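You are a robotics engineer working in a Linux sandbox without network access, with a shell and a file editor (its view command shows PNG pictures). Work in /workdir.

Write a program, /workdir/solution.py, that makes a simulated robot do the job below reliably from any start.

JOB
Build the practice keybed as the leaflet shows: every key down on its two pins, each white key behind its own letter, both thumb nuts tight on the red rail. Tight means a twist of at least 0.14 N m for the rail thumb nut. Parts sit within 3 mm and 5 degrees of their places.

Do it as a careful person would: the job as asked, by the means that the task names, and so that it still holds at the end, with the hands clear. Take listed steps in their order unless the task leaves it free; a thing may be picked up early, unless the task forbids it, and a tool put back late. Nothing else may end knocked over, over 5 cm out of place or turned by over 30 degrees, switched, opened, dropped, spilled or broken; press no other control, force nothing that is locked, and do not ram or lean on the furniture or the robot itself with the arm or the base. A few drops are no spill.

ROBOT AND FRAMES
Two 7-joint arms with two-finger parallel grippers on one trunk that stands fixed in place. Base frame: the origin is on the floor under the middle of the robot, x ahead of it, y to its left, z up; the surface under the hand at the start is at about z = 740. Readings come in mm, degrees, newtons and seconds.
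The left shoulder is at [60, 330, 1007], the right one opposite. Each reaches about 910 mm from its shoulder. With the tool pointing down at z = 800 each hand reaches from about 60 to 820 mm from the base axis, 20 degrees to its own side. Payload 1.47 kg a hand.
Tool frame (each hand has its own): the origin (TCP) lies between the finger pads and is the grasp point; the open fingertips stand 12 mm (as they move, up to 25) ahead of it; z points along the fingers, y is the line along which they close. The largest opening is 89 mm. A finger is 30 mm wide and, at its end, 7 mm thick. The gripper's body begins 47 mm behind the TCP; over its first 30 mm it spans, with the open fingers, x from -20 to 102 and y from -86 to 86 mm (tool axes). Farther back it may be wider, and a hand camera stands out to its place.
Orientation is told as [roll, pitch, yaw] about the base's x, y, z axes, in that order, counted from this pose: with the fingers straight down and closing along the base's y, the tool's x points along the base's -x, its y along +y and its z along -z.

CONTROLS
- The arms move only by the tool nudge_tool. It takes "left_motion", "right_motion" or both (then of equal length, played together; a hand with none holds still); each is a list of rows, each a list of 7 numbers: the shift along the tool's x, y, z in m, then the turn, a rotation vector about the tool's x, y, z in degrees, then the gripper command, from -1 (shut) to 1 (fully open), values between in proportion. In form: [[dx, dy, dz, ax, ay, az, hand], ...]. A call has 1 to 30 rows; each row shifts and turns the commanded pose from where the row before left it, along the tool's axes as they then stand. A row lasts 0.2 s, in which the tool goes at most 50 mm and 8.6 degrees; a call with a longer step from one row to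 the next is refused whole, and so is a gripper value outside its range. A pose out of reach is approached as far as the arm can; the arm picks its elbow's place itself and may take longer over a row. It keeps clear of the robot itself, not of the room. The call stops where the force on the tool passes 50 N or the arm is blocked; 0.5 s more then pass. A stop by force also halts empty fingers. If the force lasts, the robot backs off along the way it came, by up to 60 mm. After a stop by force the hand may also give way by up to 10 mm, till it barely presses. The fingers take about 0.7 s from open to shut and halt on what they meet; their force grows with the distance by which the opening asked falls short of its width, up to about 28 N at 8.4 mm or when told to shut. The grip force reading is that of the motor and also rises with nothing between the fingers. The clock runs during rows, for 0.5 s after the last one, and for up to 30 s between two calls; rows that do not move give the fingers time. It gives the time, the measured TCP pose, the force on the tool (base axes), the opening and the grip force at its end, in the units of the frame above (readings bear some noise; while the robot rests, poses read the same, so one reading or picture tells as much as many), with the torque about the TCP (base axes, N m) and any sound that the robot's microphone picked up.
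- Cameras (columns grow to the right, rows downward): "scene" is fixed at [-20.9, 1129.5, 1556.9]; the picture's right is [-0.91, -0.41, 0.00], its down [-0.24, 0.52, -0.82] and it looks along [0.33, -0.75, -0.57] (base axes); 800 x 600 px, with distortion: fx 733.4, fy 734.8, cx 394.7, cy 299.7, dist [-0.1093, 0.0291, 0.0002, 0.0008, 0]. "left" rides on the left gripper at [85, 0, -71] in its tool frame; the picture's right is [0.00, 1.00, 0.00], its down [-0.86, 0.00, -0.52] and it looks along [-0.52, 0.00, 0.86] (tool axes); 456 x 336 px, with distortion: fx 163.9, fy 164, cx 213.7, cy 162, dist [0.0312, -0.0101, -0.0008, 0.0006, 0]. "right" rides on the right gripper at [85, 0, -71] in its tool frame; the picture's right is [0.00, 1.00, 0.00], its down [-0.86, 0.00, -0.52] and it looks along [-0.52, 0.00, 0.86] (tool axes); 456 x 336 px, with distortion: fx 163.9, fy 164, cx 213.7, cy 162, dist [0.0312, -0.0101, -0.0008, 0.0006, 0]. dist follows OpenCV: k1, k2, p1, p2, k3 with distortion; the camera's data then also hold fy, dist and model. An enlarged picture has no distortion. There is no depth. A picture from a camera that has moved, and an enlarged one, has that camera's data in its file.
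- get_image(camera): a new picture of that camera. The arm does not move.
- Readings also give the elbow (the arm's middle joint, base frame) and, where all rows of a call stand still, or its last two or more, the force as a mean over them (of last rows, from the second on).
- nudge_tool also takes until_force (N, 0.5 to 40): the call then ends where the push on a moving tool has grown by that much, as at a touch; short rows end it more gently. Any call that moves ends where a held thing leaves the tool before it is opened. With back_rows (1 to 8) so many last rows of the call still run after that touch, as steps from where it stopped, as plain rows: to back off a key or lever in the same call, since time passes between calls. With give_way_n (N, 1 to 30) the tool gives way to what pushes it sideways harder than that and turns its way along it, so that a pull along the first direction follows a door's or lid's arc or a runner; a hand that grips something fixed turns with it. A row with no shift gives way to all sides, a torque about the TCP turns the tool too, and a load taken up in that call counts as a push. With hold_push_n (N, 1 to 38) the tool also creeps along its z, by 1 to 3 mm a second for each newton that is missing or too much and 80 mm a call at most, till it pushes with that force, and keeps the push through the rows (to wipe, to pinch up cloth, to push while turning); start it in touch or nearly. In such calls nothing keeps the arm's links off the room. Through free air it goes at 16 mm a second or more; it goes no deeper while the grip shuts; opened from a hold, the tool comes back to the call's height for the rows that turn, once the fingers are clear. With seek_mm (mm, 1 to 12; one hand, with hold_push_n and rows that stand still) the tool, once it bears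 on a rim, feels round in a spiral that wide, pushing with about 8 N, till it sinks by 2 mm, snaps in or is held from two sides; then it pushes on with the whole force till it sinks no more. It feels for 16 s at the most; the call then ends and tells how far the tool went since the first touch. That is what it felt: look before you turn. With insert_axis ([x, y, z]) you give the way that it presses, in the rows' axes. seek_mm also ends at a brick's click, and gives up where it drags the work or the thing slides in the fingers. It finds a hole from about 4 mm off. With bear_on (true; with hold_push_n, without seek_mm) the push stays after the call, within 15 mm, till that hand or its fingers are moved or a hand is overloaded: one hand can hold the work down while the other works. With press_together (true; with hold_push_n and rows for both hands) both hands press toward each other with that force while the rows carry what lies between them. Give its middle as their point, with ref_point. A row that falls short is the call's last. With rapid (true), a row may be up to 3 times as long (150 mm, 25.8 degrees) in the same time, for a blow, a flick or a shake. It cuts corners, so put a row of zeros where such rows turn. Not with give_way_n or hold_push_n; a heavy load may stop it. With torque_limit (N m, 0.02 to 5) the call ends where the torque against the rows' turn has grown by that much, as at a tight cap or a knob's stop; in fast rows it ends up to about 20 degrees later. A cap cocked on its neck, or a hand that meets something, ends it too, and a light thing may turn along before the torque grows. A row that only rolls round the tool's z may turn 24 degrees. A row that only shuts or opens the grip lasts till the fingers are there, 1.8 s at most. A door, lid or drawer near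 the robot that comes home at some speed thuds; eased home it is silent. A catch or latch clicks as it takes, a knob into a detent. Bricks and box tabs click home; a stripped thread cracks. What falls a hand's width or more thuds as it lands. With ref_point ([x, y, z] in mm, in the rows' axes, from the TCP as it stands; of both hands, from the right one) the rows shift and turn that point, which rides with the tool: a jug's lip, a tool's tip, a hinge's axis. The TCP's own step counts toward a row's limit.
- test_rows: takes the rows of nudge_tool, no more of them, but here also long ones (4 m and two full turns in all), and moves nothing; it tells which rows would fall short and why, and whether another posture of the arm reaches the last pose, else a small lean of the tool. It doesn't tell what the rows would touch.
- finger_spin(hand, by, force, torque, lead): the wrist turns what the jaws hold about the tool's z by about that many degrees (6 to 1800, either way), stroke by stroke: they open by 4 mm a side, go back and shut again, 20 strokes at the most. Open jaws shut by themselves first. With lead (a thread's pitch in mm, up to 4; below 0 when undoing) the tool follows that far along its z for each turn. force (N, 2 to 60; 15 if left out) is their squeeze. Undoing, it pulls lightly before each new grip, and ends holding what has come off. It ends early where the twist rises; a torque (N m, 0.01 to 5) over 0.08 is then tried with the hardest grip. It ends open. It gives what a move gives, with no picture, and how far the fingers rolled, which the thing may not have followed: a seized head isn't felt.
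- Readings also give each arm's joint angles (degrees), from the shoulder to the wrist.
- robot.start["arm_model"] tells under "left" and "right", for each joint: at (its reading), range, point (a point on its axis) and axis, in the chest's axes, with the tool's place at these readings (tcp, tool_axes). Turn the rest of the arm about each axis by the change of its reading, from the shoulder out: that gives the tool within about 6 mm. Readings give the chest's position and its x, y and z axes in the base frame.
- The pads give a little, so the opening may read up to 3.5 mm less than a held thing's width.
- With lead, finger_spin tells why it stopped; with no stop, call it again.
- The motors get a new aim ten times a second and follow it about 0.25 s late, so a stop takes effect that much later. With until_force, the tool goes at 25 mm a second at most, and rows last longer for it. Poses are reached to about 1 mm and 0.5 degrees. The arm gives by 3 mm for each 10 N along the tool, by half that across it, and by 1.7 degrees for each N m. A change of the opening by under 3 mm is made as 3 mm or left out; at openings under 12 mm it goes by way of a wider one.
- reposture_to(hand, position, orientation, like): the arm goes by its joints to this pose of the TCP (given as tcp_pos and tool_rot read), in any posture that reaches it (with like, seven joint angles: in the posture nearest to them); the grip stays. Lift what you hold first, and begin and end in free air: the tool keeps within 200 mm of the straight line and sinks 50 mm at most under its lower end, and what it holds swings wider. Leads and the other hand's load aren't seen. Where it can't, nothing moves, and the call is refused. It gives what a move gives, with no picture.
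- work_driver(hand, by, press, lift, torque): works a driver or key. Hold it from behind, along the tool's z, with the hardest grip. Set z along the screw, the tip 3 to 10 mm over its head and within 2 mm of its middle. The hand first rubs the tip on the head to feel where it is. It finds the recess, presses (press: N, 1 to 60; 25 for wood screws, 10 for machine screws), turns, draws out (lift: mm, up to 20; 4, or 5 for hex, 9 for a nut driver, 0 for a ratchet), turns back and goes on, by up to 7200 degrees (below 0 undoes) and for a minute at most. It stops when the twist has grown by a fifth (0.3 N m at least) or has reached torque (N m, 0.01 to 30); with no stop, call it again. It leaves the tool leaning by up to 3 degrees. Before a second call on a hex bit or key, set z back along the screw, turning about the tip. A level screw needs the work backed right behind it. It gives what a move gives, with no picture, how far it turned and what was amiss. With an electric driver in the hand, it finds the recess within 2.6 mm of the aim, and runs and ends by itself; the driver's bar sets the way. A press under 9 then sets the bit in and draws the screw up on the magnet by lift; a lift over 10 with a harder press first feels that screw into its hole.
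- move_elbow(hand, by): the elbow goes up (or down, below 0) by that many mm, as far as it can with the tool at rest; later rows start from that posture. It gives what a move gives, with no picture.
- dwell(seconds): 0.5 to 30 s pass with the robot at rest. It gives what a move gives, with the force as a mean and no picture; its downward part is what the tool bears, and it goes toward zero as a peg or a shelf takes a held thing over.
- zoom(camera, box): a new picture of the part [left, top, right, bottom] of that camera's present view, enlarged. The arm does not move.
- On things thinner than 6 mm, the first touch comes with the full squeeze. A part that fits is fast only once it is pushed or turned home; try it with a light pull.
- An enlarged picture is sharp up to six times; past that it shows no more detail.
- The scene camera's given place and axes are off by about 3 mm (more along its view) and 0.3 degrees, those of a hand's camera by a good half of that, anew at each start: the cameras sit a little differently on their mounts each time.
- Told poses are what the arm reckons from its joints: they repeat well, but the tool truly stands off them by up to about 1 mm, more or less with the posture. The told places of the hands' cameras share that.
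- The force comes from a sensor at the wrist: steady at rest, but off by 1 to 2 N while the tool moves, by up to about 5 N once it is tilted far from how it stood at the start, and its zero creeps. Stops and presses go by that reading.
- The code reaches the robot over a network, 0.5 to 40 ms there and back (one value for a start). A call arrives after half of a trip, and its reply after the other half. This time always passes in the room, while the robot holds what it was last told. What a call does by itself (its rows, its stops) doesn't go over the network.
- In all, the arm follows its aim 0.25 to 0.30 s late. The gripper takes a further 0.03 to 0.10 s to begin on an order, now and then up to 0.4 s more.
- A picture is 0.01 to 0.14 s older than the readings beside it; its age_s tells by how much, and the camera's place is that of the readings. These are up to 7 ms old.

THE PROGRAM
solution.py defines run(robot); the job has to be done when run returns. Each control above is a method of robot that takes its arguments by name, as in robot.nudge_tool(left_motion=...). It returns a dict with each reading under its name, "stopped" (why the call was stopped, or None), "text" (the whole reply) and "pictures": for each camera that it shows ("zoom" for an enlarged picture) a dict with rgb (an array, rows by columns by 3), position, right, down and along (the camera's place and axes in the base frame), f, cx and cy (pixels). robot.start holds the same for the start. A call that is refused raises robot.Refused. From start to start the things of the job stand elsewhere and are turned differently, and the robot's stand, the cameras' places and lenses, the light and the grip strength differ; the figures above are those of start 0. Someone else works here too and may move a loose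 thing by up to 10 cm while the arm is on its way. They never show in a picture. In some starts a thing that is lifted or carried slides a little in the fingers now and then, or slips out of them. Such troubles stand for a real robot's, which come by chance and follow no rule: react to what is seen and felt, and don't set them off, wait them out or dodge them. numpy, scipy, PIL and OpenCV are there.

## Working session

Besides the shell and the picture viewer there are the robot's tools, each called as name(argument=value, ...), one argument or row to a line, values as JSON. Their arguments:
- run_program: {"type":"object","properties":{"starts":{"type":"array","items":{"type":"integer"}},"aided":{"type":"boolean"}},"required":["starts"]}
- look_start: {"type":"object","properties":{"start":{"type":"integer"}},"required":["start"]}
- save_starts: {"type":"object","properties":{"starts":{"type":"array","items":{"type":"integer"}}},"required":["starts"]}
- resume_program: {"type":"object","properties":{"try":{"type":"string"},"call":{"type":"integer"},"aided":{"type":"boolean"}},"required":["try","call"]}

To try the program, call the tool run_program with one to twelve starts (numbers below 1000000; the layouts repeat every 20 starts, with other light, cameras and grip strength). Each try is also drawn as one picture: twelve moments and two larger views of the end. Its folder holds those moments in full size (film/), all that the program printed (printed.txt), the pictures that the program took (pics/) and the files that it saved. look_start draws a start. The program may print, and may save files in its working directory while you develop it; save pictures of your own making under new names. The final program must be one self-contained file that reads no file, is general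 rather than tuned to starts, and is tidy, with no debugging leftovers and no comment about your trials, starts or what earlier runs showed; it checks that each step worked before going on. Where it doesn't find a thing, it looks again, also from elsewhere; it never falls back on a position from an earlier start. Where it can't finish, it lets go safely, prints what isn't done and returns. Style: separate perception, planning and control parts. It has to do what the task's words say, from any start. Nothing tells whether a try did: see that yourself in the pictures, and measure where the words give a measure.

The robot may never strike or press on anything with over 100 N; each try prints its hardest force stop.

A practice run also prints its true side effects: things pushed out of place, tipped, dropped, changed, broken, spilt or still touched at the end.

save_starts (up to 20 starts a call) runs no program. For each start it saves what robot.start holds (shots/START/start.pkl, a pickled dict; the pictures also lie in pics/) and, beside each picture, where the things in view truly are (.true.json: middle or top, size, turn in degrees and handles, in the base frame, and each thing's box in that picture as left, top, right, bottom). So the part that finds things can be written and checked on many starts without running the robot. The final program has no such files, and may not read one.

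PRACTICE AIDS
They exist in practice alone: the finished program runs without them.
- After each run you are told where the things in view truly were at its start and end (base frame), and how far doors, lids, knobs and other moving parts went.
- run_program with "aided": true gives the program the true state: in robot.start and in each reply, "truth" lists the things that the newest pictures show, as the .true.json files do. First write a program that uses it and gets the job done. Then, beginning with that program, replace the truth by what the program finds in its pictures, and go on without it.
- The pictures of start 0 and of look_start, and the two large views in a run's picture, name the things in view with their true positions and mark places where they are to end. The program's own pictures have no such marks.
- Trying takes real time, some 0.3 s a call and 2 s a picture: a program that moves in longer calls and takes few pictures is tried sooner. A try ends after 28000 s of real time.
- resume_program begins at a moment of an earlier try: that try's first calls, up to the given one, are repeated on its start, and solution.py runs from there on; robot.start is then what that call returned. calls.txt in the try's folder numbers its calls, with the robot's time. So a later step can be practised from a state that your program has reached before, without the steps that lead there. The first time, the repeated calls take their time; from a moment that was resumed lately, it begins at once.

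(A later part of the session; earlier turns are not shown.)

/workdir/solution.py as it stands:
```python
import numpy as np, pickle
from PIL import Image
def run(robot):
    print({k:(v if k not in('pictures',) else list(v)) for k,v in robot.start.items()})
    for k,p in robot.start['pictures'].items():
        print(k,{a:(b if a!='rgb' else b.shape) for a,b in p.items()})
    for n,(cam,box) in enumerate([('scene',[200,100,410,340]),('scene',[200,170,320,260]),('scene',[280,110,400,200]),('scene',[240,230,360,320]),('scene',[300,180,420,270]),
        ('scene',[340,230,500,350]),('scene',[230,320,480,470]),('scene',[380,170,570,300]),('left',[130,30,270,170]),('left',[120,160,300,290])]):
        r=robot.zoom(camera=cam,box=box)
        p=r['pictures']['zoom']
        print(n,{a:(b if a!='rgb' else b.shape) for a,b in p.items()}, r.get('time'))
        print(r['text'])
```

View /workdir/runs/002_start0/pics/001_zoom.png

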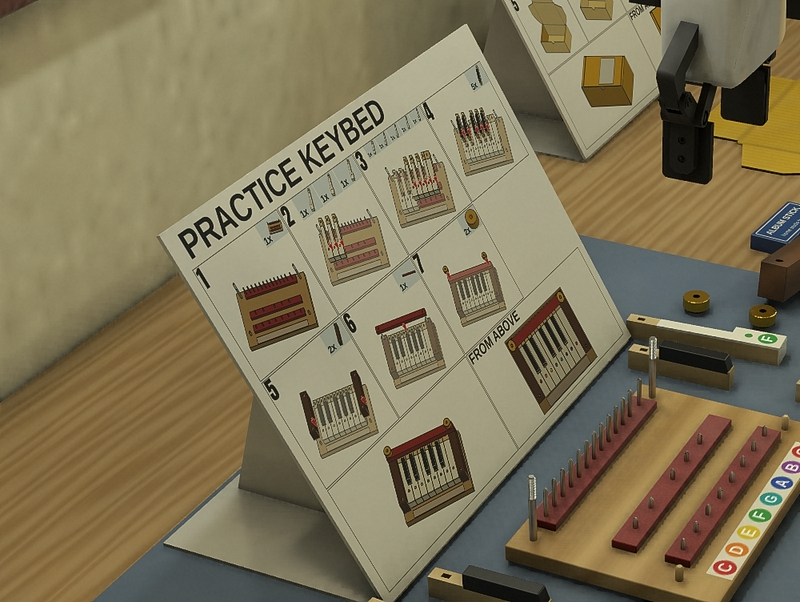

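View /workdir/runs/002_start0/pics/006_zoom.png

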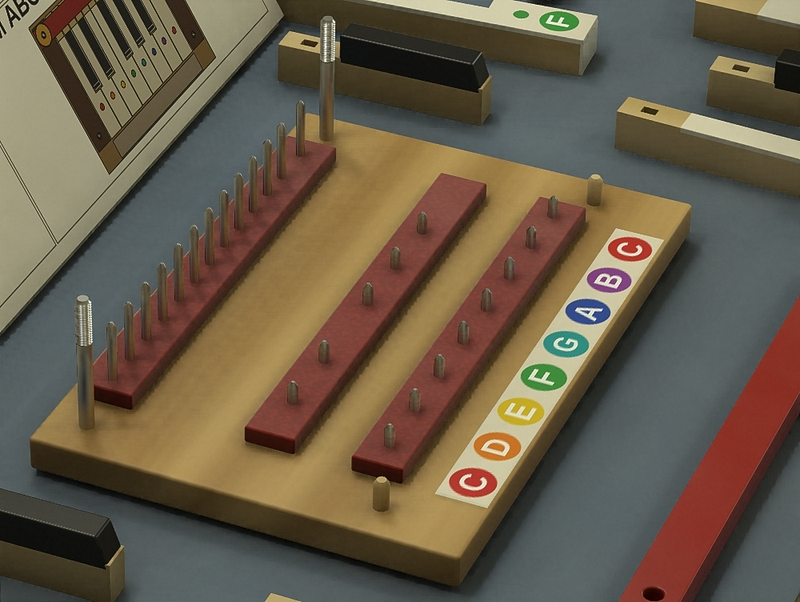

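View /workdir/runs/002_start0/pics/007_zoom.png

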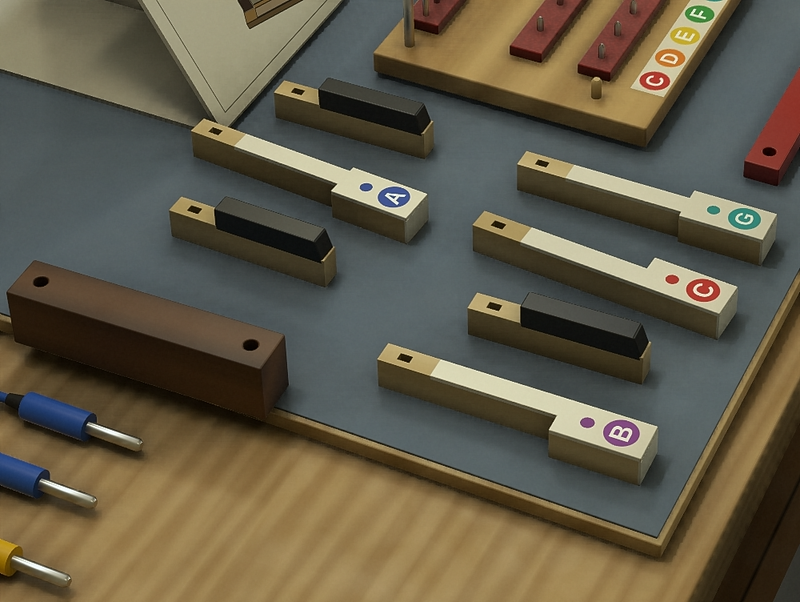

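View /workdir/runs/002_start0/pics/008_zoom.png

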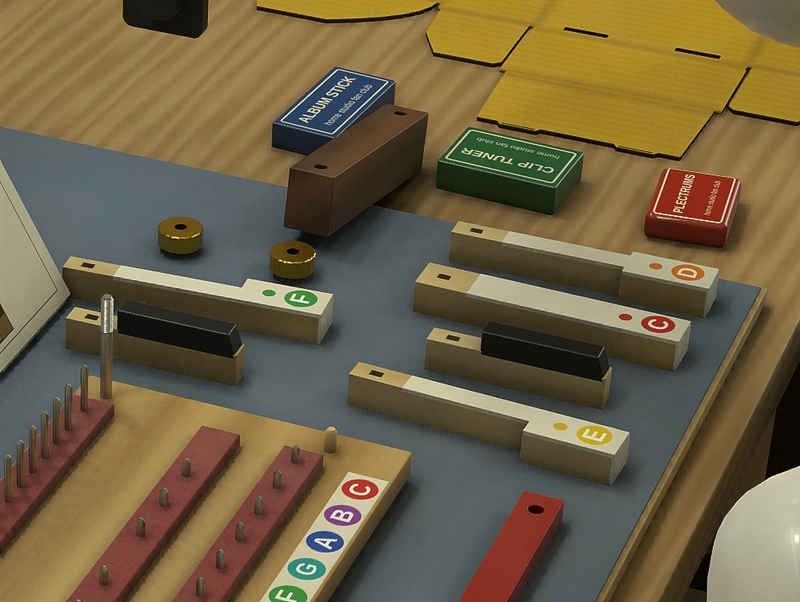

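View /workdir/runs/002_start0/film.png

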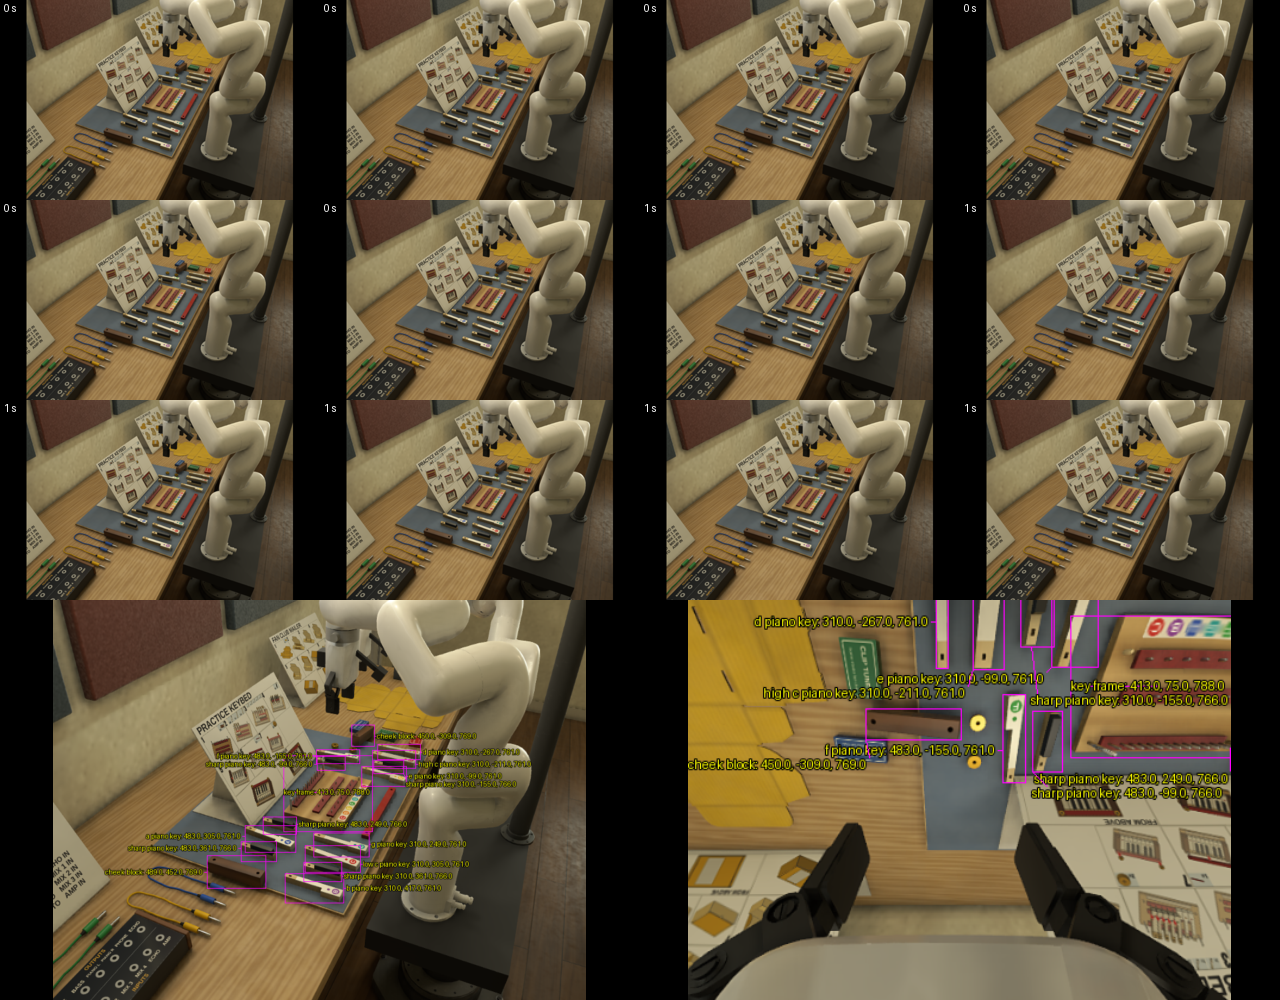

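```bash
cd /workdir; cat > /tmp/a.py <<'EOF'
import pickle, json, numpy as np
from PIL import Image
ims=[]
for s in range(20):
    d=pickle.load(open(f'shots/{s}/start.pkl','rb'))
    T={}
    th=[]
    for c in('scene','left','right'):
        for t in json.load(open(f'shots/{s}/pics/000_{c}.true.json'))['things']:
            k=(t['name'],tuple(t['centre']))
            if k not in T: T[k]=t
    print('==',s,'L',d['left_tcp_pos'],d['left_tool_rot'],'R',d['right_tcp_pos'],d['right_tool_rot'],'chest',d['chest position'],d['chest axes'][0],'scene',d['pictures']['scene']['position'])
    print('   ', '; '.join(f"{t['name'].replace(' piano key','')} {[int(x) for x in t['centre']]} {int(t['yaw'])}"+(f" tilt{t['tilt']}" if t['tilt'] else '') for t in T.values()))
    ims.append(d['pictures']['scene']['rgb'])
for j in range(0,20,4):
    Image.fromarray(np.vstack([np.hstack(ims[j:j+2]),np.hstack(ims[j+2:j+4])])).save(f'/tmp/m{j//4}.png')
EOF
python3 /tmp/a.py
```

```text
== 0 L [373.1, 118.1, 1082.8] [-0.2, 0.0, 0.1] R [470.8, -265.8, 1008.5] [0.0, 0.0, 0.0] chest [-0.0, 0.0, 1006.9] [1.0, 0.0004, 0.0] scene [ -20.9 1129.5 1556.9]
    key frame [413, 75, 788] -90; low c [310, 305, 761] -94; d [310, -267, 761] -89; e [310, -99, 761] -93; f [483, -155, 761] -86; g [310, 249, 761] -90; a [483, 305, 761] -94; b [310, 417, 761] -89; high c [310, -211, 761] -91; sharp [483, 249, 766] -89; sharp [310, 361, 766] -88; sharp [483, 361, 766] -91; sharp [310, -155, 766] -90; sharp [483, -99, 766] -89; cheek block [489, 452, 769] 92; cheek block [450, -309, 769] -3 tilt10
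== 1 L [437.6, 150.7, 1022.3] [0.0, 0.0, 0.1] R [437.3, -298.4, 1031.2] [0.1, 0.0, 0.0] chest [-0.0, 0.1, 1007.1] [1.0, 0.0004, 0.0] scene [   89.4 -1147.   1184.2]
    key frame [515, 78, 788] -90; low c [410, 307, 761] -94; d [415, -265, 761] -89; e [413, -97, 761] -93; f [587, -151, 761] -86; g [410, 251, 761] -90; a [583, 309, 761] -94; b [409, 419, 761] -89; high c [414, -209, 761] -91; sharp [583, 253, 766] -89; sharp [409, 363, 766] -88; sharp [582, 365, 766] -91; sharp [414, -153, 766] -90; sharp [586, -95, 766] -89; cheek block [582, 421, 769] -90; cheek block [671, -263, 769] 107
== 2 L [434.8, 160.7, 1012.1] [0.1, -0.1, 0.0] R [401.0, -231.0, 1056.2] [0.0, 0.0, 0.0] chest [0.0, 0.2, 1007.1] [1.0, 0.0004, 0.0] scene [  90.6 -194.9 1835.2]
    key frame [422, 75, 788] -92; low c [327, 309, 761] -96; d [308, -263, 761] -91; e [313, -95, 761] -95; f [484, -157, 761] -88; g [325, 253, 761] -92; a [500, 303, 761] -96; b [331, 421, 761] -91; high c [310, -207, 761] -93; sharp [498, 247, 766] -91; sharp [329, 365, 766] -90; sharp [502, 359, 766] -93; sharp [311, -151, 766] -92; sharp [486, -101, 766] -91; cheek block [517, 438, 769] 97; cheek block [574, -300, 769] -71
== 3 L [422.9, 187.8, 1048.6] [0.0, 0.0, 0.1] R [442.5, -135.1, 1016.6] [0.0, 0.0, 0.1] chest [-0.1, 0.1, 1007.0] [1.0, 0.0004, 0.0] scene [  51.4 1138.3 1738.8]
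    key frame [537, 166, 788] -89; low c [431, 395, 761] -93; d [438, -177, 761] -88; e [436, -9, 761] -92; f [609, -63, 761] -85; g [432, 339, 761] -89; a [604, 397, 761] -93; b [430, 507, 761] -88; high c [437, -121, 761] -90; sharp [605, 341, 766] -88; sharp [431, 451, 766] -87; sharp [603, 453, 766] -90; sharp [436, -65, 766] -89; sharp [609, -7, 766] -88; cheek block [661, 536, 769] 132; cheek block [653, -213, 771] 137 tilt2
== 4 L [411.5, 212.2, 1094.4] [0.0, -0.1, 0.0] R [386.1, -67.0, 1076.7] [0.0, 0.0, 0.0] chest [0.1, -0.1, 1007.0] [1.0, 0.0, 0.0] scene [ -88.4  899.5 1391.3]
    key frame [420, 173, 788] -91; low c [319, 404, 761] -95; d [313, -168, 761] -90; e [315, 0, 761] -94; f [487, -58, 761] -87; g [319, 348, 761] -91; a [492, 402, 761] -95; b [296, 519, 761] 92; high c [313, -112, 761] -92; sharp [492, 346, 766] -90; sharp [320, 460, 766] -89; sharp [493, 458, 766] -92; sharp [314, -56, 766] -91; sharp [488, -2, 766] -90; cheek block [578, 555, 769] 122 tilt9; cheek block [513, -179, 769] -98
== 5 L [413.9, 207.2, 1032.0] [0.0, 0.0, 0.0] R [434.5, -159.6, 1012.3] [0.1, 0.0, 0.0] chest [-0.1, -0.0, 1007.1] [1.0, 0.0004, 0.0] scene [  39.7  360.  2151.6]
    key frame [485, 124, 788] -92; low c [390, 358, 761] -96; d [370, -214, 761] -91; e [376, -46, 761] -95; f [547, -108, 761] -88; g [388, 302, 761] -92; a [563, 352, 761] -96; b [394, 470, 761] -91; high c [372, -158, 761] -93; sharp [561, 296, 766] -91; sharp [392, 414, 766] -90; sharp [565, 408, 766] -93; sharp [374, -102, 766] -92; sharp [521, -37, 766] 100; cheek block [653, 535, 759] 106 tilt82; cheek block [543, -220, 769] -92
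== 6 L [427.3, 177.8, 1058.6] [0.0, 0.0, 0.1] R [436.6, -152.9, 1038.0] [0.0, 0.0, 0.1] chest [-0.2, -0.2, 1006.9] [1.0, 0.0004, 0.0] scene [ -64.   821.2 1506. ]
    key frame [480, 128, 788] -92; low c [384, 361, 761] -96; d [368, -211, 761] -91; e [372, -43, 761] -95; f [544, -104, 761] -88; g [382, 305, 761] -92; a [557, 356, 761] -96; b [387, 473, 761] -91; high c [369, -155, 761] -93; sharp [555, 300, 766] -91; sharp [371, 421, 766] -98; sharp [558, 412, 766] -93; sharp [371, -99, 766] -92; sharp [545, -48, 766] -91; cheek block [633, 514, 768] 9 tilt7; cheek block [592, -252, 769] 117
== 7 L [383.0, 84.1, 1062.1] [0.0, 0.0, 0.1] R [447.6, -343.6, 1065.1] [-0.1, 0.0, 0.0] chest [0.0, 0.1, 1007.0] [1.0, 0.0004, 0.0] scene [ -11.   745.3 1468.4]
    key frame [463, 25, 788] -90; low c [360, 255, 761] -94; d [360, -317, 761] -89; e [360, -149, 761] -93; f [533, -205, 761] -86; g [360, 199, 761] -90; a [533, 255, 761] -94; b [360, 367, 761] -89; high c [360, -261, 761] -91; sharp [533, 199, 766] -89; sharp [360, 311, 766] -88; sharp [533, 311, 766] -91; sharp [360, -205, 766] -90; sharp [533, -149, 766] -89; cheek block [583, 422, 768] 134 tilt3; cheek block [560, -308, 769] -90
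== 8 L [382.3, 80.9, 1058.7] [0.0, 0.0, 0.0] R [392.0, -245.7, 1086.4] [0.0, 0.0, 0.1] chest [-0.1, 0.1, 1006.9] [1.0, 0.0004, 0.0] scene [-224.3 -485.4 1569.3]
    key frame [413, 75, 788] -90; low c [310, 305, 761] -94; d [310, -267, 761] -89; e [310, -99, 761] -93; f [483, -155, 761] -86; g [310, 249, 761] -90; a [483, 305, 761] -94; b [310, 417, 761] -89; high c [310, -211, 761] -91; sharp [483, 249, 766] -89; sharp [310, 361, 766] -88; sharp [483, 361, 766] -91; sharp [310, -155, 766] -90; sharp [483, -99, 766] -89; cheek block [484, 451, 769] 56; cheek block [534, -323, 767] 15 tilt8
== 9 L [349.3, 178.1, 1108.0] [0.1, 0.0, 0.2] R [436.5, -154.3, 1009.6] [-0.1, 0.0, 0.1] chest [0.0, 0.0, 1006.9] [1.0, 0.0004, 0.0] scene [  83.6 -725.2 1090.2]
    key frame [463, 125, 788] -90; low c [360, 355, 761] -94; d [360, -217, 761] -89; e [360, -49, 761] -93; f [533, -105, 761] -86; g [360, 299, 761] -90; a [533, 355, 761] -94; b [360, 467, 761] -89; high c [360, -161, 761] -91; sharp [533, 299, 766] -89; sharp [360, 411, 766] -88; sharp [533, 411, 766] -91; sharp [360, -105, 766] -90; sharp [533, -49, 766] -89; cheek block [556, 495, 769] -55; cheek block [658, -175, 769] -68
== 10 L [399.7, 233.3, 1102.1] [0.0, 0.0, 0.1] R [368.3, -133.7, 1091.7] [0.0, 0.0, 0.0] chest [0.0, -0.2, 1007.1] [1.0, 0.0004, 0.0] scene [ -32.4  857.4 1540. ]
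    key frame [440, 177, 788] -87; low c [360, 405, 761] -94; d [360, -167, 761] -89; e [360, 1, 761] -93; f [533, -55, 761] -86; g [360, 349, 761] -90; a [533, 405, 761] -94; b [360, 517, 761] -89; high c [360, -111, 761] -91; sharp [533, 349, 766] -89; sharp [360, 461, 766] -88; sharp [533, 461, 766] -91; sharp [360, -55, 766] -90; sharp [533, 1, 766] -89; cheek block [503, 571, 767] -134 tilt10; cheek block [582, -193, 769] -61
== 11 L [433.0, 163.2, 1037.4] [0.0, 0.0, 0.0] R [417.5, -198.5, 1022.7] [0.0, 0.0, 0.1] chest [-0.0, 0.1, 1006.8] [1.0, 0.0004, 0.0] scene [  23.8  366.7 2192.1]
    key frame [513, 125, 788] -90; low c [410, 355, 761] -94; d [391, -218, 761] 100; e [410, -49, 761] -93; f [583, -105, 761] -86; g [410, 299, 761] -90; a [583, 355, 761] -94; b [410, 467, 761] -89; high c [410, -161, 761] -91; sharp [583, 299, 766] -89; sharp [410, 411, 766] -88; sharp [583, 411, 766] -91; sharp [410, -105, 766] -90; sharp [583, -49, 766] -89; cheek block [557, 520, 770] 130 tilt1; cheek block [647, -249, 769] 67
== 12 L [458.2, 203.7, 1020.0] [0.0, 0.0, 0.0] R [363.8, -144.8, 1110.6] [0.0, 0.0, -0.1] chest [-0.1, -0.1, 1006.9] [1.0, 0.0, 0.0] scene [  53.3 1014.8 1238.1]
    key frame [463, 125, 788] -90; low c [360, 355, 761] -94; d [332, -202, 761] 93; e [360, -49, 761] -93; f [533, -105, 761] -86; g [360, 299, 761] -90; a [533, 355, 761] -94; b [360, 467, 761] -89; high c [360, -161, 761] -91; sharp [533, 299, 766] -89; sharp [360, 411, 766] -88; sharp [533, 411, 766] -91; sharp [360, -105, 766] -90; sharp [533, -49, 766] -89; cheek block [528, 502, 769] 10; cheek block [568, -273, 766] 52 tilt10
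== 13 L [450.2, 105.7, 1055.8] [0.0, 0.0, 0.0] R [362.5, -286.1, 1089.5] [0.2, 0.0, 0.0] chest [-0.2, -0.1, 1007.2] [1.0, 0.0004, 0.0] scene [  39.4  -94.9 1825.1]
    key frame [413, 25, 788] -90; low c [310, 255, 761] -94; d [310, -317, 761] -89; e [310, -149, 761] -93; f [483, -205, 761] -86; g [310, 199, 761] -90; a [483, 255, 761] -94; b [310, 367, 761] -89; high c [310, -261, 761] -91; sharp [483, 199, 766] -89; sharp [310, 311, 766] -88; sharp [483, 311, 766] -91; sharp [310, -205, 766] -90; sharp [483, -149, 766] -89; cheek block [551, 408, 770] -170 tilt4; cheek block [483, -317, 769] -90
== 14 L [405.0, 224.3, 1037.5] [0.0, -0.1, 0.1] R [380.6, -93.1, 1093.4] [0.0, 0.0, 0.0] chest [-0.2, -0.1, 1007.0] [1.0, 0.0, 0.0] scene [ 133.   372.1 1843.8]
    key frame [532, 171, 788] -87; low c [418, 396, 761] -91; d [445, -175, 761] -86; e [420, -13, 761] 110; f [612, -55, 761] -83; g [420, 340, 761] -87; a [591, 404, 761] -91; b [413, 508, 761] -86; high c [442, -119, 761] -88; sharp [593, 348, 766] -86; sharp [415, 452, 766] -85; sharp [588, 460, 766] -88; sharp [439, -63, 766] -87; sharp [610, 1, 766] -86; cheek block [592, 553, 769] -160; cheek block [628, -194, 769] 69
== 15 L [279.1, 665.2, 1048.9] [0.0, 0.0, 0.0] R [447.7, -117.3, 1034.5] [0.0, 0.0, 0.0] chest [-0.0, 0.0, 1007.1] [1.0, 0.0, 0.0] scene [ 164.5  336.1 1856.6]
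    key frame [476, 230, 788] -90; low c [372, 459, 761] -94; d [374, -113, 761] -89; e [374, 55, 761] -93; f [547, 0, 761] -86; g [372, 403, 761] -90; a [545, 460, 761] -94; b [371, 571, 761] -89; high c [374, -57, 761] -91; sharp [545, 404, 766] -89; sharp [371, 515, 766] -88; sharp [544, 516, 766] -91; sharp [374, -1, 766] -90; sharp [547, 56, 766] -89; cheek block [526, 595, 769] 89; cheek block [547, -112, 769] -90
== 16 L [410.7, 213.3, 1072.9] [-0.1, 0.0, 0.1] R [436.9, -153.3, 1043.1] [0.3, -0.1, 0.1] chest [0.1, 0.1, 1007.0] [1.0, 0.0004, 0.0] scene [ -71.3  796.2 1467.6]
    key frame [460, 184, 788] -90; low c [356, 414, 761] -94; d [350, -182, 761] 126; e [357, 10, 761] -93; f [530, -46, 761] -86; g [356, 358, 761] -90; a [529, 414, 761] -94; b [356, 526, 761] -89; high c [357, -102, 761] -91; sharp [529, 358, 766] -89; sharp [356, 470, 766] -88; sharp [529, 470, 766] -91; sharp [357, -46, 766] -90; sharp [530, 10, 766] -89; cheek block [563, 521, 769] 95; cheek block [593, -194, 769] -107
== 17 L [468.6, 257.1, 1019.0] [0.0, -0.1, 0.0] R [422.5, -188.7, 1013.2] [0.0, -0.1, 0.1] chest [-0.1, -0.1, 1006.9] [1.0, 0.0004, 0.0] scene [ 105.8   -4.  1808.9]
    key frame [513, 125, 788] -90; low c [410, 355, 761] -94; d [410, -217, 761] -89; e [410, -49, 761] -93; f [583, -105, 761] -86; g [410, 299, 761] -90; a [583, 355, 761] -94; b [410, 467, 761] -89; high c [410, -161, 761] -91; sharp [583, 299, 766] -89; sharp [410, 411, 766] -88; sharp [583, 411, 766] -91; sharp [410, -105, 766] -90; sharp [583, -49, 766] -89; cheek block [663, 500, 770] 53 tilt1; cheek block [554, -253, 769] -134
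== 18 L [431.3, 167.7, 1042.1] [0.0, 0.0, 0.0] R [357.3, -160.7, 1104.1] [0.0, 0.0, 0.0] chest [-0.0, 0.0, 1007.0] [1.0, 0.0, 0.0] scene [  16.6  332.1 2181.2]
    key frame [463, 125, 788] -90; low c [360, 355, 761] -94; d [360, -217, 761] -89; e [329, -55, 761] 88; f [533, -105, 761] -86; g [360, 299, 761] -90; a [533, 355, 761] -94; b [360, 467, 761] -89; high c [360, -161, 761] -91; sharp [533, 299, 766] -89; sharp [360, 411, 766] -88; sharp [533, 411, 766] -91; sharp [360, -105, 766] -90; sharp [533, -49, 766] -89; cheek block [521, 518, 767] 52 tilt11; cheek block [533, -217, 769] -90
== 19 L [451.8, 99.6, 1031.5] [0.0, 0.0, 0.0] R [392.7, -245.5, 1093.5] [0.0, 0.0, 0.0] chest [-0.0, 0.0, 1006.8] [1.0, 0.0004, 0.0] scene [  86.5  336.2 2123.4]
    key frame [515, 48, 788] -84; low c [436, 290, 761] -91; d [464, -281, 761] -86; e [456, -113, 761] -90; f [632, -161, 761] -83; g [439, 234, 761] -87; a [609, 299, 761] -91; b [431, 402, 761] -86; high c [446, -219, 761] -98; sharp [594, 226, 766] -96; sharp [434, 346, 766] -85; sharp [607, 355, 766] -88; sharp [459, -169, 766] -87; sharp [629, -105, 766] -86; cheek block [664, 397, 769] 95; cheek block [716, -269, 769] -82
```

View /tmp/m0.png

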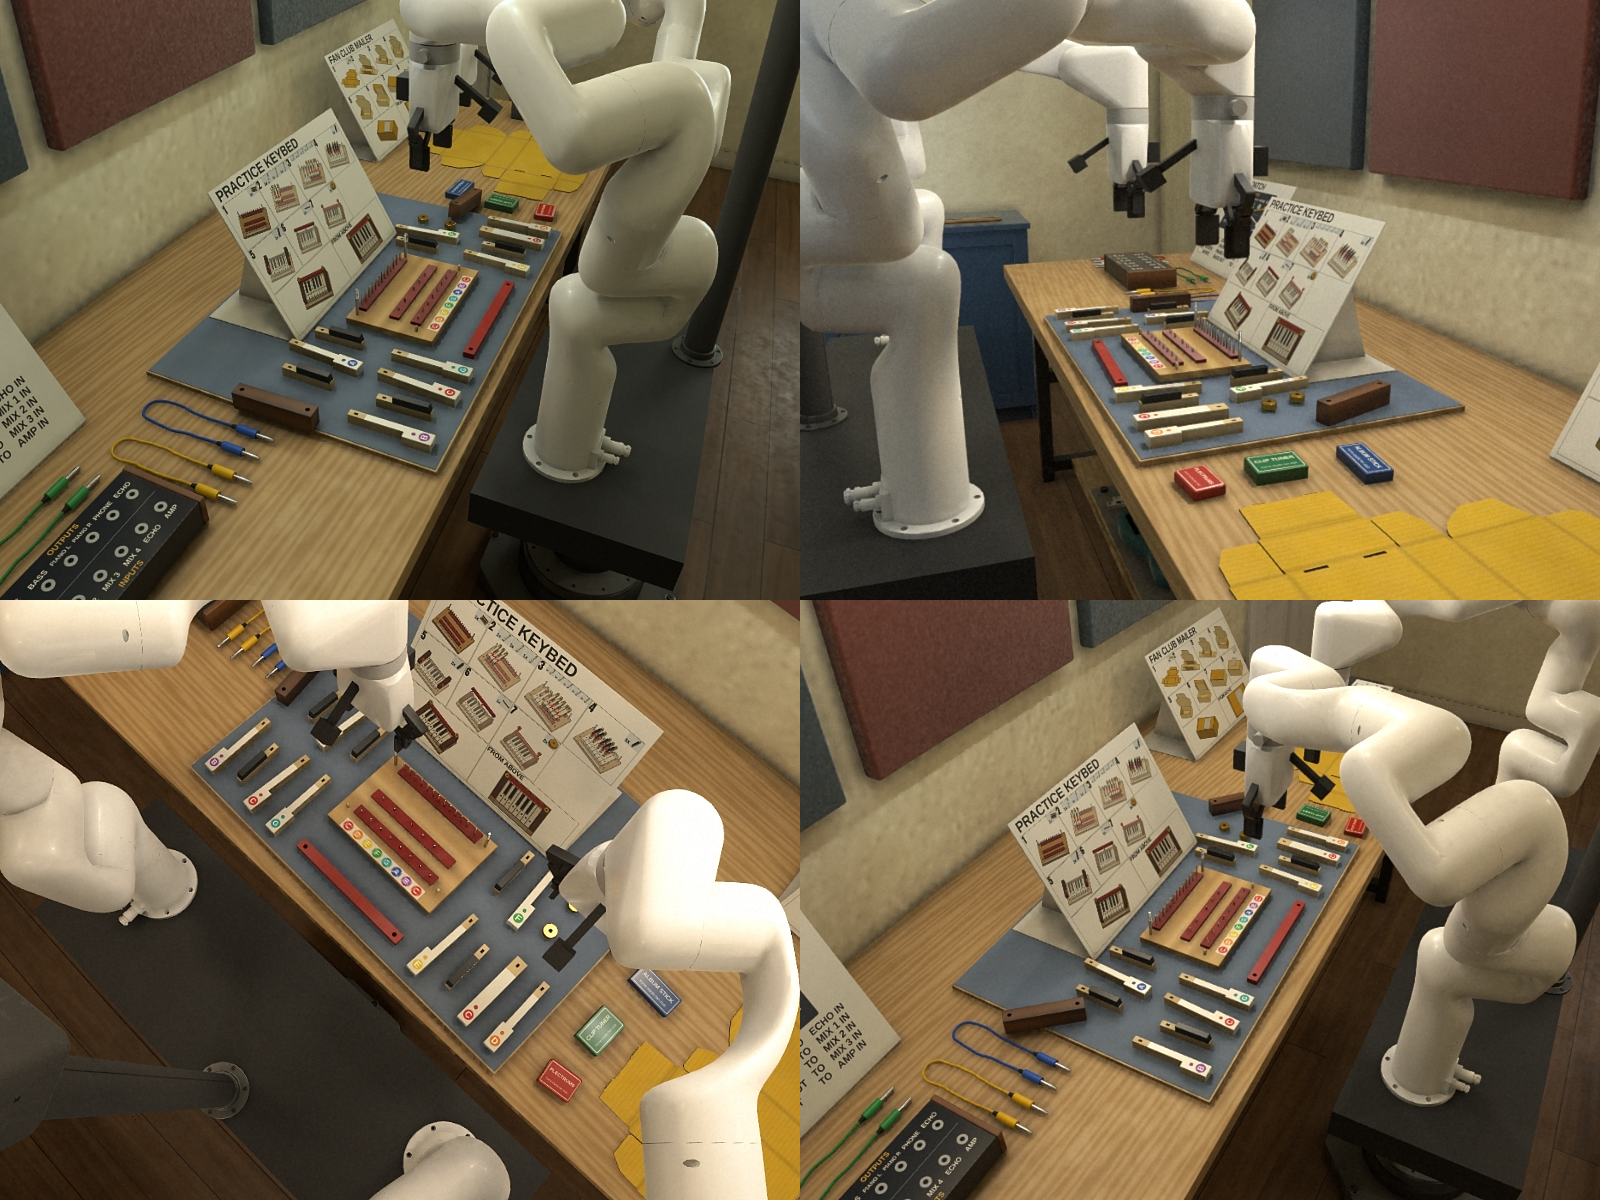

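View /tmp/m1.png

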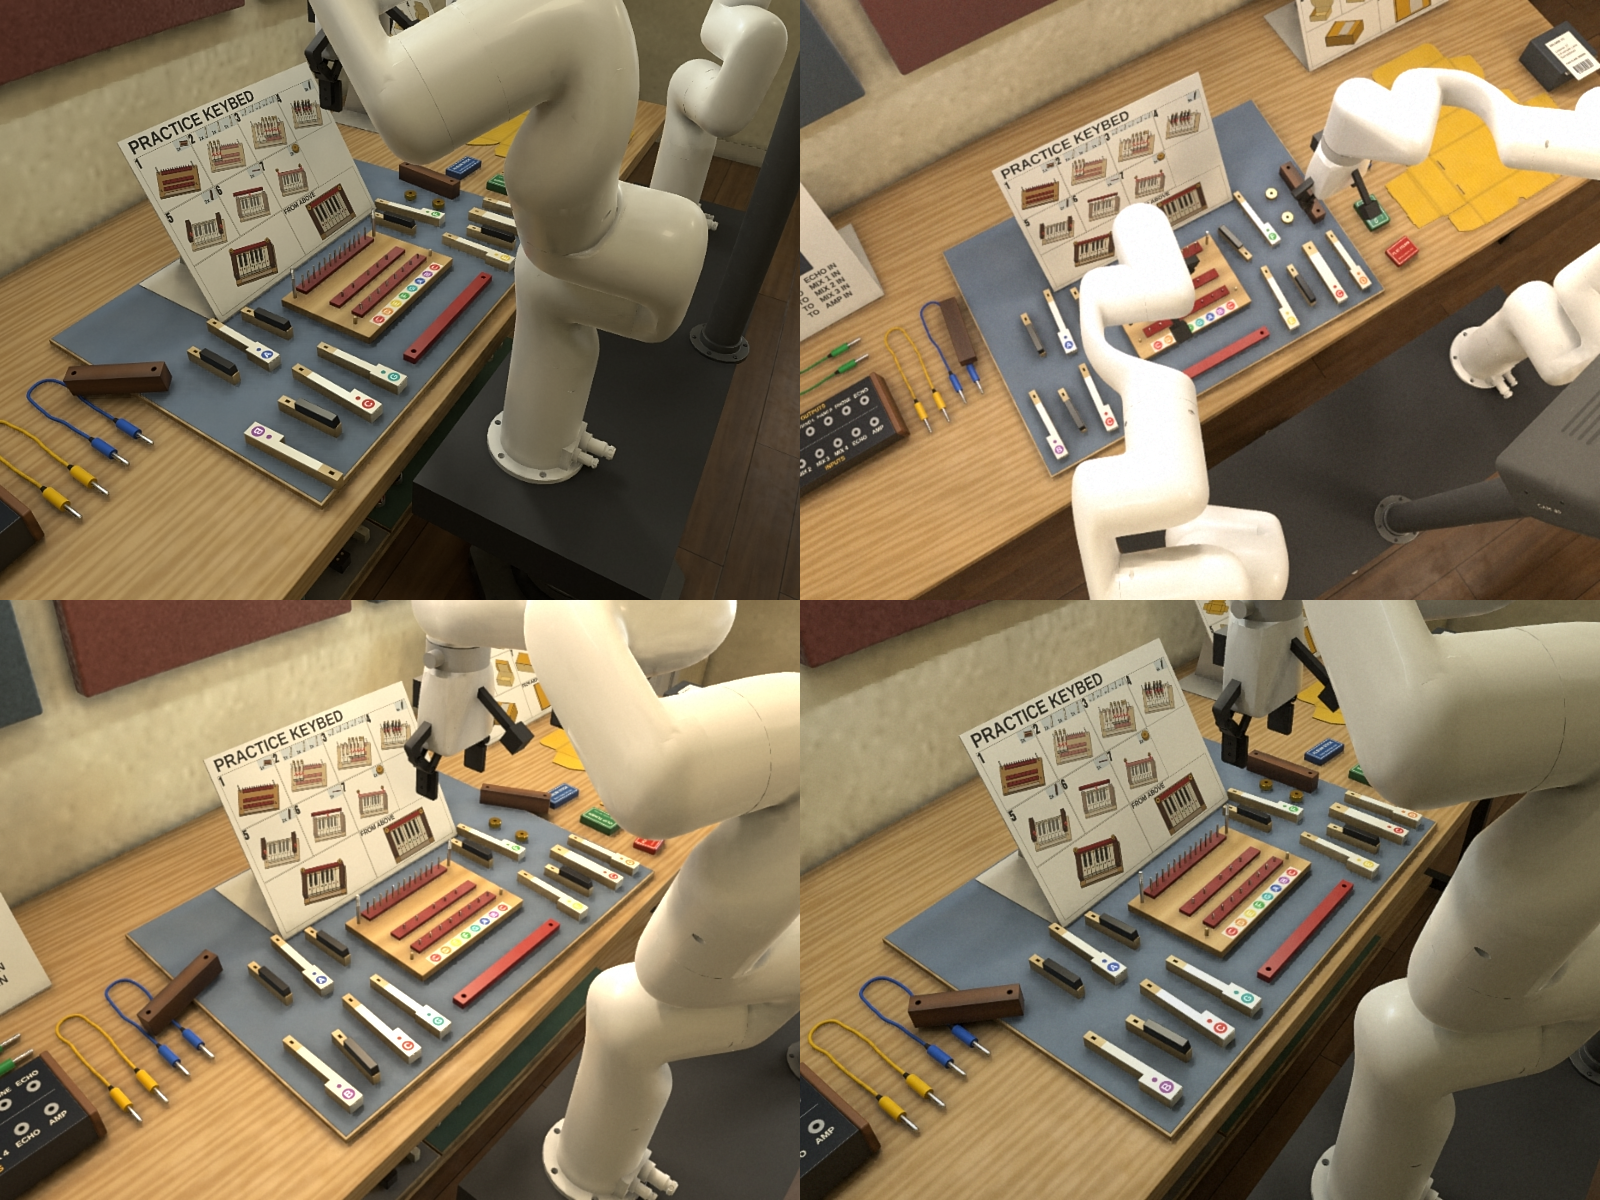

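View /tmp/m3.png

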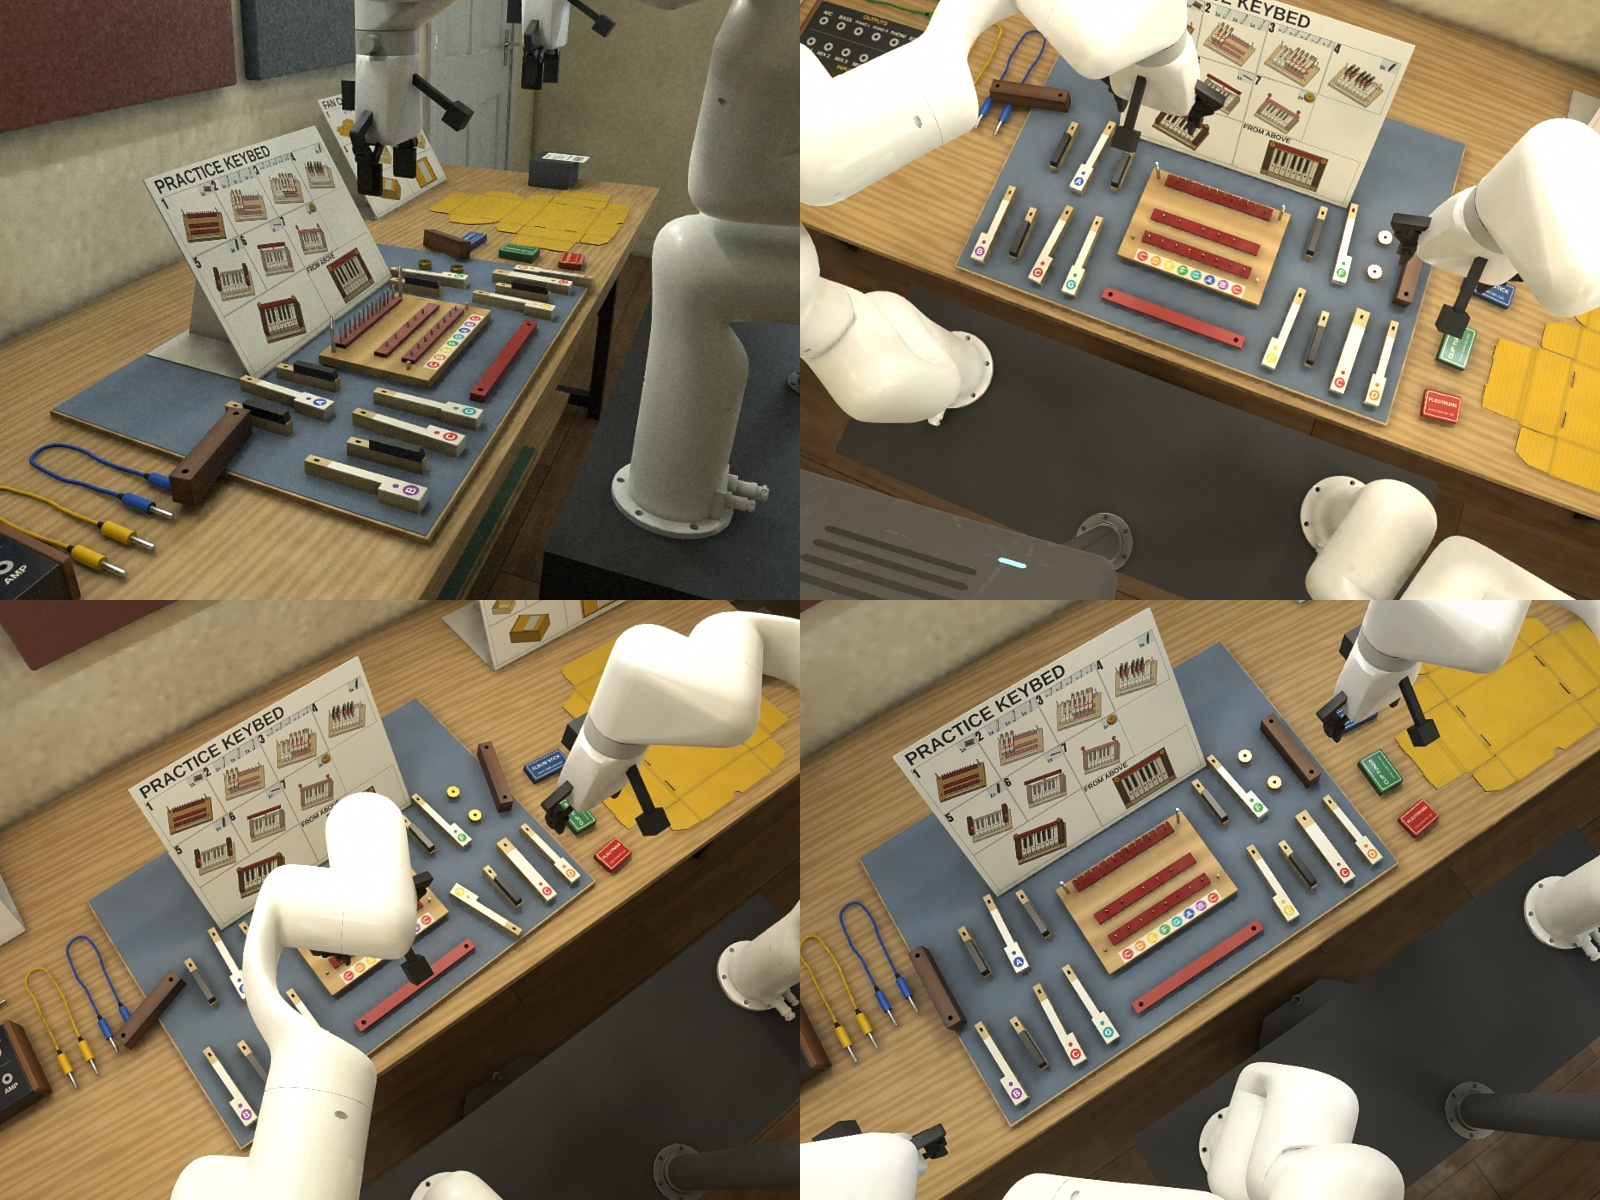

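```bash
mkdir -p /workdir/dev; cd /workdir; cat > dev/base.py <<'EOF'
import numpy as np, time, pickle
from scipy.spatial.transform import Rotation as Rot
R0=np.diag([-1.,1,-1])
def rpy(r,p,y): return Rot.from_euler('xyz',[r,p,y],degrees=True).as_matrix()@R0
class Arm:
    def __init__(s,robot,side,st):
        s.r=robot; s.side=side; s.st=st; s.g=1.0
    def pos(s): return np.array(s.st[s.side+'_tcp_pos'])
    def rot(s): return rpy(*s.st[s.side+'_tool_rot'])
    def go(s,p,R=None,g=None,step=45,extra=0,**kw):
        p=np.array(p,float); p0=s.pos(); Ra=s.rot(); R=Ra if R is None else R
        if g is not None: s.g=g
        rv=Rot.from_matrix(Ra.T@R).as_rotvec(degrees=True)
        n=int(max(1,np.ceil(np.linalg.norm(p-p0)/step),np.ceil(np.linalg.norm(rv)/8)))
        rows=[];Rc=Ra
        for i in range(n):
            rows.append([*(Rc.T@(p-p0)/n/1000),*(rv/n),s.g]); Rc=Rc@Rot.from_rotvec(rv/n,degrees=True).as_matrix()
        rows+=[[0,0,0,0,0,0,s.g]]*extra
        rows=[[float(x) for x in r] for r in rows]
        t=time.time()
        for i in range(0,len(rows),30):
            s.st=s.r.nudge_tool(**{s.side+'_motion':rows[i:i+30]},**kw)
        print(s.side,'go',np.round(p,1),'->',s.pos(),s.st[s.side+'_tool_rot'],s.st['stopped'],'F',s.st[s.side+'_contact_force'],'w',s.st[s.side+'_gripper_width'],'t',s.st['time'],'real %.2f'%(time.time()-t),list(s.st['pictures']),s.st[s.side+'_joint angles'])
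        return s.st
def zoom_at(robot,cam,pic,P,k):
    d=np.array(P)-pic['position']; z=d@pic['along']
    u=pic['cx']+pic['f']*(d@pic['right'])/z; v=pic['cy']+pic['f']*(d@pic['down'])/z
    H,W=pic['rgb'].shape[:2]; w=W/k/2; h=H/k/2
    u=np.clip(u,w,W-w); v=np.clip(v,h,H-h)
    t=time.time()
    r=robot.zoom(camera=cam,box=[int(u-w),int(v-h),int(u+w),int(v+h)])
    print('zoom',r['text'],'real %.2f'%(time.time()-t))
    return r['pictures']['zoom']
EOF
cat dev/base.py > solution.py; cat >> solution.py <<'EOF'
def run(robot):
    L=Arm(robot,'left',robot.start); R=Arm(robot,'right',robot.start)
    r=L.go([450,75,950],rpy(0,0,0)); print(r['text']); print({k:v for k,v in r.items() if k not in('text','pictures')})
    r=L.go([450,75,950],rpy(0,0,0))
    r=L.go([450,75,950],rpy(0,0,0),extra=3)
    t=time.time(); r=robot.get_image(camera='left'); print(time.time()-t, r['text'], list(r))
    pic=r['pictures']['left']
    for P,k in [([413,75,770],1.5),([470,160,770],5),([470,75,770],5),([470,-10,770],5),([390,160,770],5),([390,75,770],5),([390,-10,770],5),([360,160,770],5),([360,-10,770],5)]:
        zoom_at(robot,'left',pic,P,k)
    # leaflet
    r=L.go([450,75,1100],rpy(0,-30,0))
    pic=robot.get_image(camera='left')['pictures']['left']
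    for P,k in [([580,75,880],2),([600,170,930],6),([600,100,930],6),([600,30,930],6),([600,-30,930],6),([570,170,870],6),([570,100,870],6),([570,30,870],6),([540,150,800],6),([540,0,800],6)]:
        zoom_at(robot,'left',pic,P,k)
EOF
```

```text
(no output)
```

run_program(
  starts=[0],
)

```text
start 0: the program ran to its end; ended at 6 s after 25 calls; force stops 0; side effects: none; picture: runs/003_start0/film.png
truly, at the start (base frame, mm): key frame middle [413.0, 75.0, 788.0], turned -90.0 degrees; low c piano key middle [310.0, 305.0, 761.0], turned -94.0 degrees; d piano key middle [310.0, -267.0, 761.0], turned -89.0 degrees; e piano key middle [310.0, -99.0, 761.0], turned -93.0 degrees; f piano key middle [483.0, -155.0, 761.0], turned -86.0 degrees; g piano key middle [310.0, 249.0, 761.0], turned -90.0 degrees; a piano key middle [483.0, 305.0, 761.0], turned -94.0 degrees; b piano key middle [310.0, 417.0, 761.0], turned -89.0 degrees; high c piano key middle [310.0, -211.0, 761.0], turned -91.0 degrees; sharp piano key middle [483.0, 249.0, 766.0], turned -89.0 degrees; sharp piano key middle [310.0, 361.0, 766.0], turned -88.0 degrees; sharp piano key middle [483.0, 361.0, 766.0], turned -91.0 degrees; sharp piano key middle [310.0, -155.0, 766.0], turned -90.0 degrees; sharp piano key middle [483.0, -99.0, 766.0], turned -89.0 degrees; cheek block middle [489.0, 452.0, 769.0], turned 92.0 degrees; cheek block middle [450.0, -309.0, 769.0], turned -3.0 degrees
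truly, at the end (base frame, mm): key frame middle [413.0, 75.0, 788.0], turned -90.0 degrees; low c piano key middle [310.0, 305.0, 761.0], turned -94.0 degrees; d piano key middle [310.0, -267.0, 761.0], turned -89.0 degrees; e piano key middle [310.0, -99.0, 761.0], turned -93.0 degrees; f piano key middle [483.0, -155.0, 761.0], turned -86.0 degrees; g piano key middle [310.0, 249.0, 761.0], turned -90.0 degrees; a piano key middle [483.0, 305.0, 761.0], turned -94.0 degrees; b piano key middle [310.0, 417.0, 761.0], turned -89.0 degrees; high c piano key middle [310.0, -211.0, 761.0], turned -91.0 degrees; sharp piano key middle [483.0, 249.0, 766.0], turned -89.0 degrees; sharp piano key middle [310.0, 361.0, 766.0], turned -88.0 degrees; sharp piano key middle [483.0, 361.0, 766.0], turned -91.0 degrees; sharp piano key middle [310.0, -155.0, 766.0], turned -90.0 degrees; sharp piano key middle [483.0, -99.0, 766.0], turned -89.0 degrees; cheek block middle [489.0, 452.0, 769.0], turned 92.0 degrees; cheek block middle [450.0, -309.0, 769.0], turned -3.0 degrees
.7], 'left_tool_rot': [0.0, 0.1, 0.2], 'left_contact_force': [0.1, -0.2, 0.3], 'left_wrist_torque': [0.03, 0.0, 0.0], 'left_gripper_width': 88.8, 'left_gripper_force': 0.1, 'left_joint angles': [59.6, 0.3, -26.5, 119.3, 0.2, 60.4, -146.9], 'left_elbow': [105.1, 300.0, 1299.9], 'right_tcp_pos': [470.8, -265.7, 1008.5], 'right_tool_rot': [0.0, 0.0, 0.0], 'right_contact_force': [0.0, -0.2, 0.2], 'right_wrist_torque': [0.02, -0.01, 0.01], 'right_gripper_width': 88.8, 'right_gripper_force': 0.0, 'right_joint angles': [93.5, -41.9, -65.5, 119.9, -37.9, 82.4, -139.2], 'right_elbow': [119.1, -506.1, 1238.9], "left joints allow a turn about the tool's z of": [20.0, -320.0], 'chest position': [-0.0, 0.0, 1006.9],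 'chest axes': [[1.0, 0.0, 0.0], [0.0, 1.0, 0.0], [0.0, 0.0, 1.0]]}
left go [450.  75. 950.] -> [450.1  74.3 949.3] [-0.1, -0.1, 0.1] None F [0.1, -0.1, 0.0] w 88.8 t 2.2 real 0.74 [] [59.6, 0.4, -26.4, 119.6, 0.3, 59.9, -146.9]
left go [450.  75. 950.] -> [449.8  75.5 950.3] [-0.1, -0.1, -0.4] None F [0.1, 0.0, 0.0] w 88.8 t 3.6 real 1.16 [] [59.5, 0.2, -26.4, 119.7, 0.2, 60.1, -147.4]
1.1794826984405518 taken ['stopped', 'text', 'taken', 'pictures']
zoom 1.52 times; it has an f, cx and cy of its own real 0.91
zoom 4.94 times; it has an f, cx and cy of its own real 0.69
zoom 5.01 times; it has an f, cx and cy of its own real 0.67
zoom 5.01 times; it has an f, cx and cy of its own real 0.63
zoom 5.03 times; it has an f, cx and cy of its own real 0.67
zoom 5.04 times; it has an f, cx and cy of its own real 0.68
zoom 4.98 times; it has an f, cx and cy of its own real 0.67
zoom 5.09 times; it has an f, cx and cy of its own real 0.68
zoom 5.03 times; it has an f, cx and cy of its own real 0.71
left go [ 450.   75. 1100.] -> [ 450.1   74.2 1100.2] [0.4, -29.8, -0.2] None F [0.8, -0.3, -0.1] w 88.8 t 5.5 real 1.33 [] [57.8, -20.5, -14.0, 123.7, -30.2, 57.5, -124.1]
zoom 2.02 times; it has an f, cx and cy of its own real 0.73
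zoom 5.99 times; it has an f, cx and cy of its own real 0.64
zoom 5.99 times; it has an f, cx and cy of its own real 0.63
zoom 5.99 times; it has an f, cx and cy of its own real 0.64
zoom 5.99 times; it has an f, cx and cy of its own real 0.65
zoom 6.01 times; it has an f, cx and cy of its own real 0.63
zoom 6.02 times; it has an f, cx and cy of its own real 0.65
zoom 6.02 times; it has an f, cx and cy of its own real 0.65
zoom 6.06 times; it has an f, cx and cy of its own real 0.66
zoom 6.06 times; it has an f, cx and cy of its own real 0.68
```

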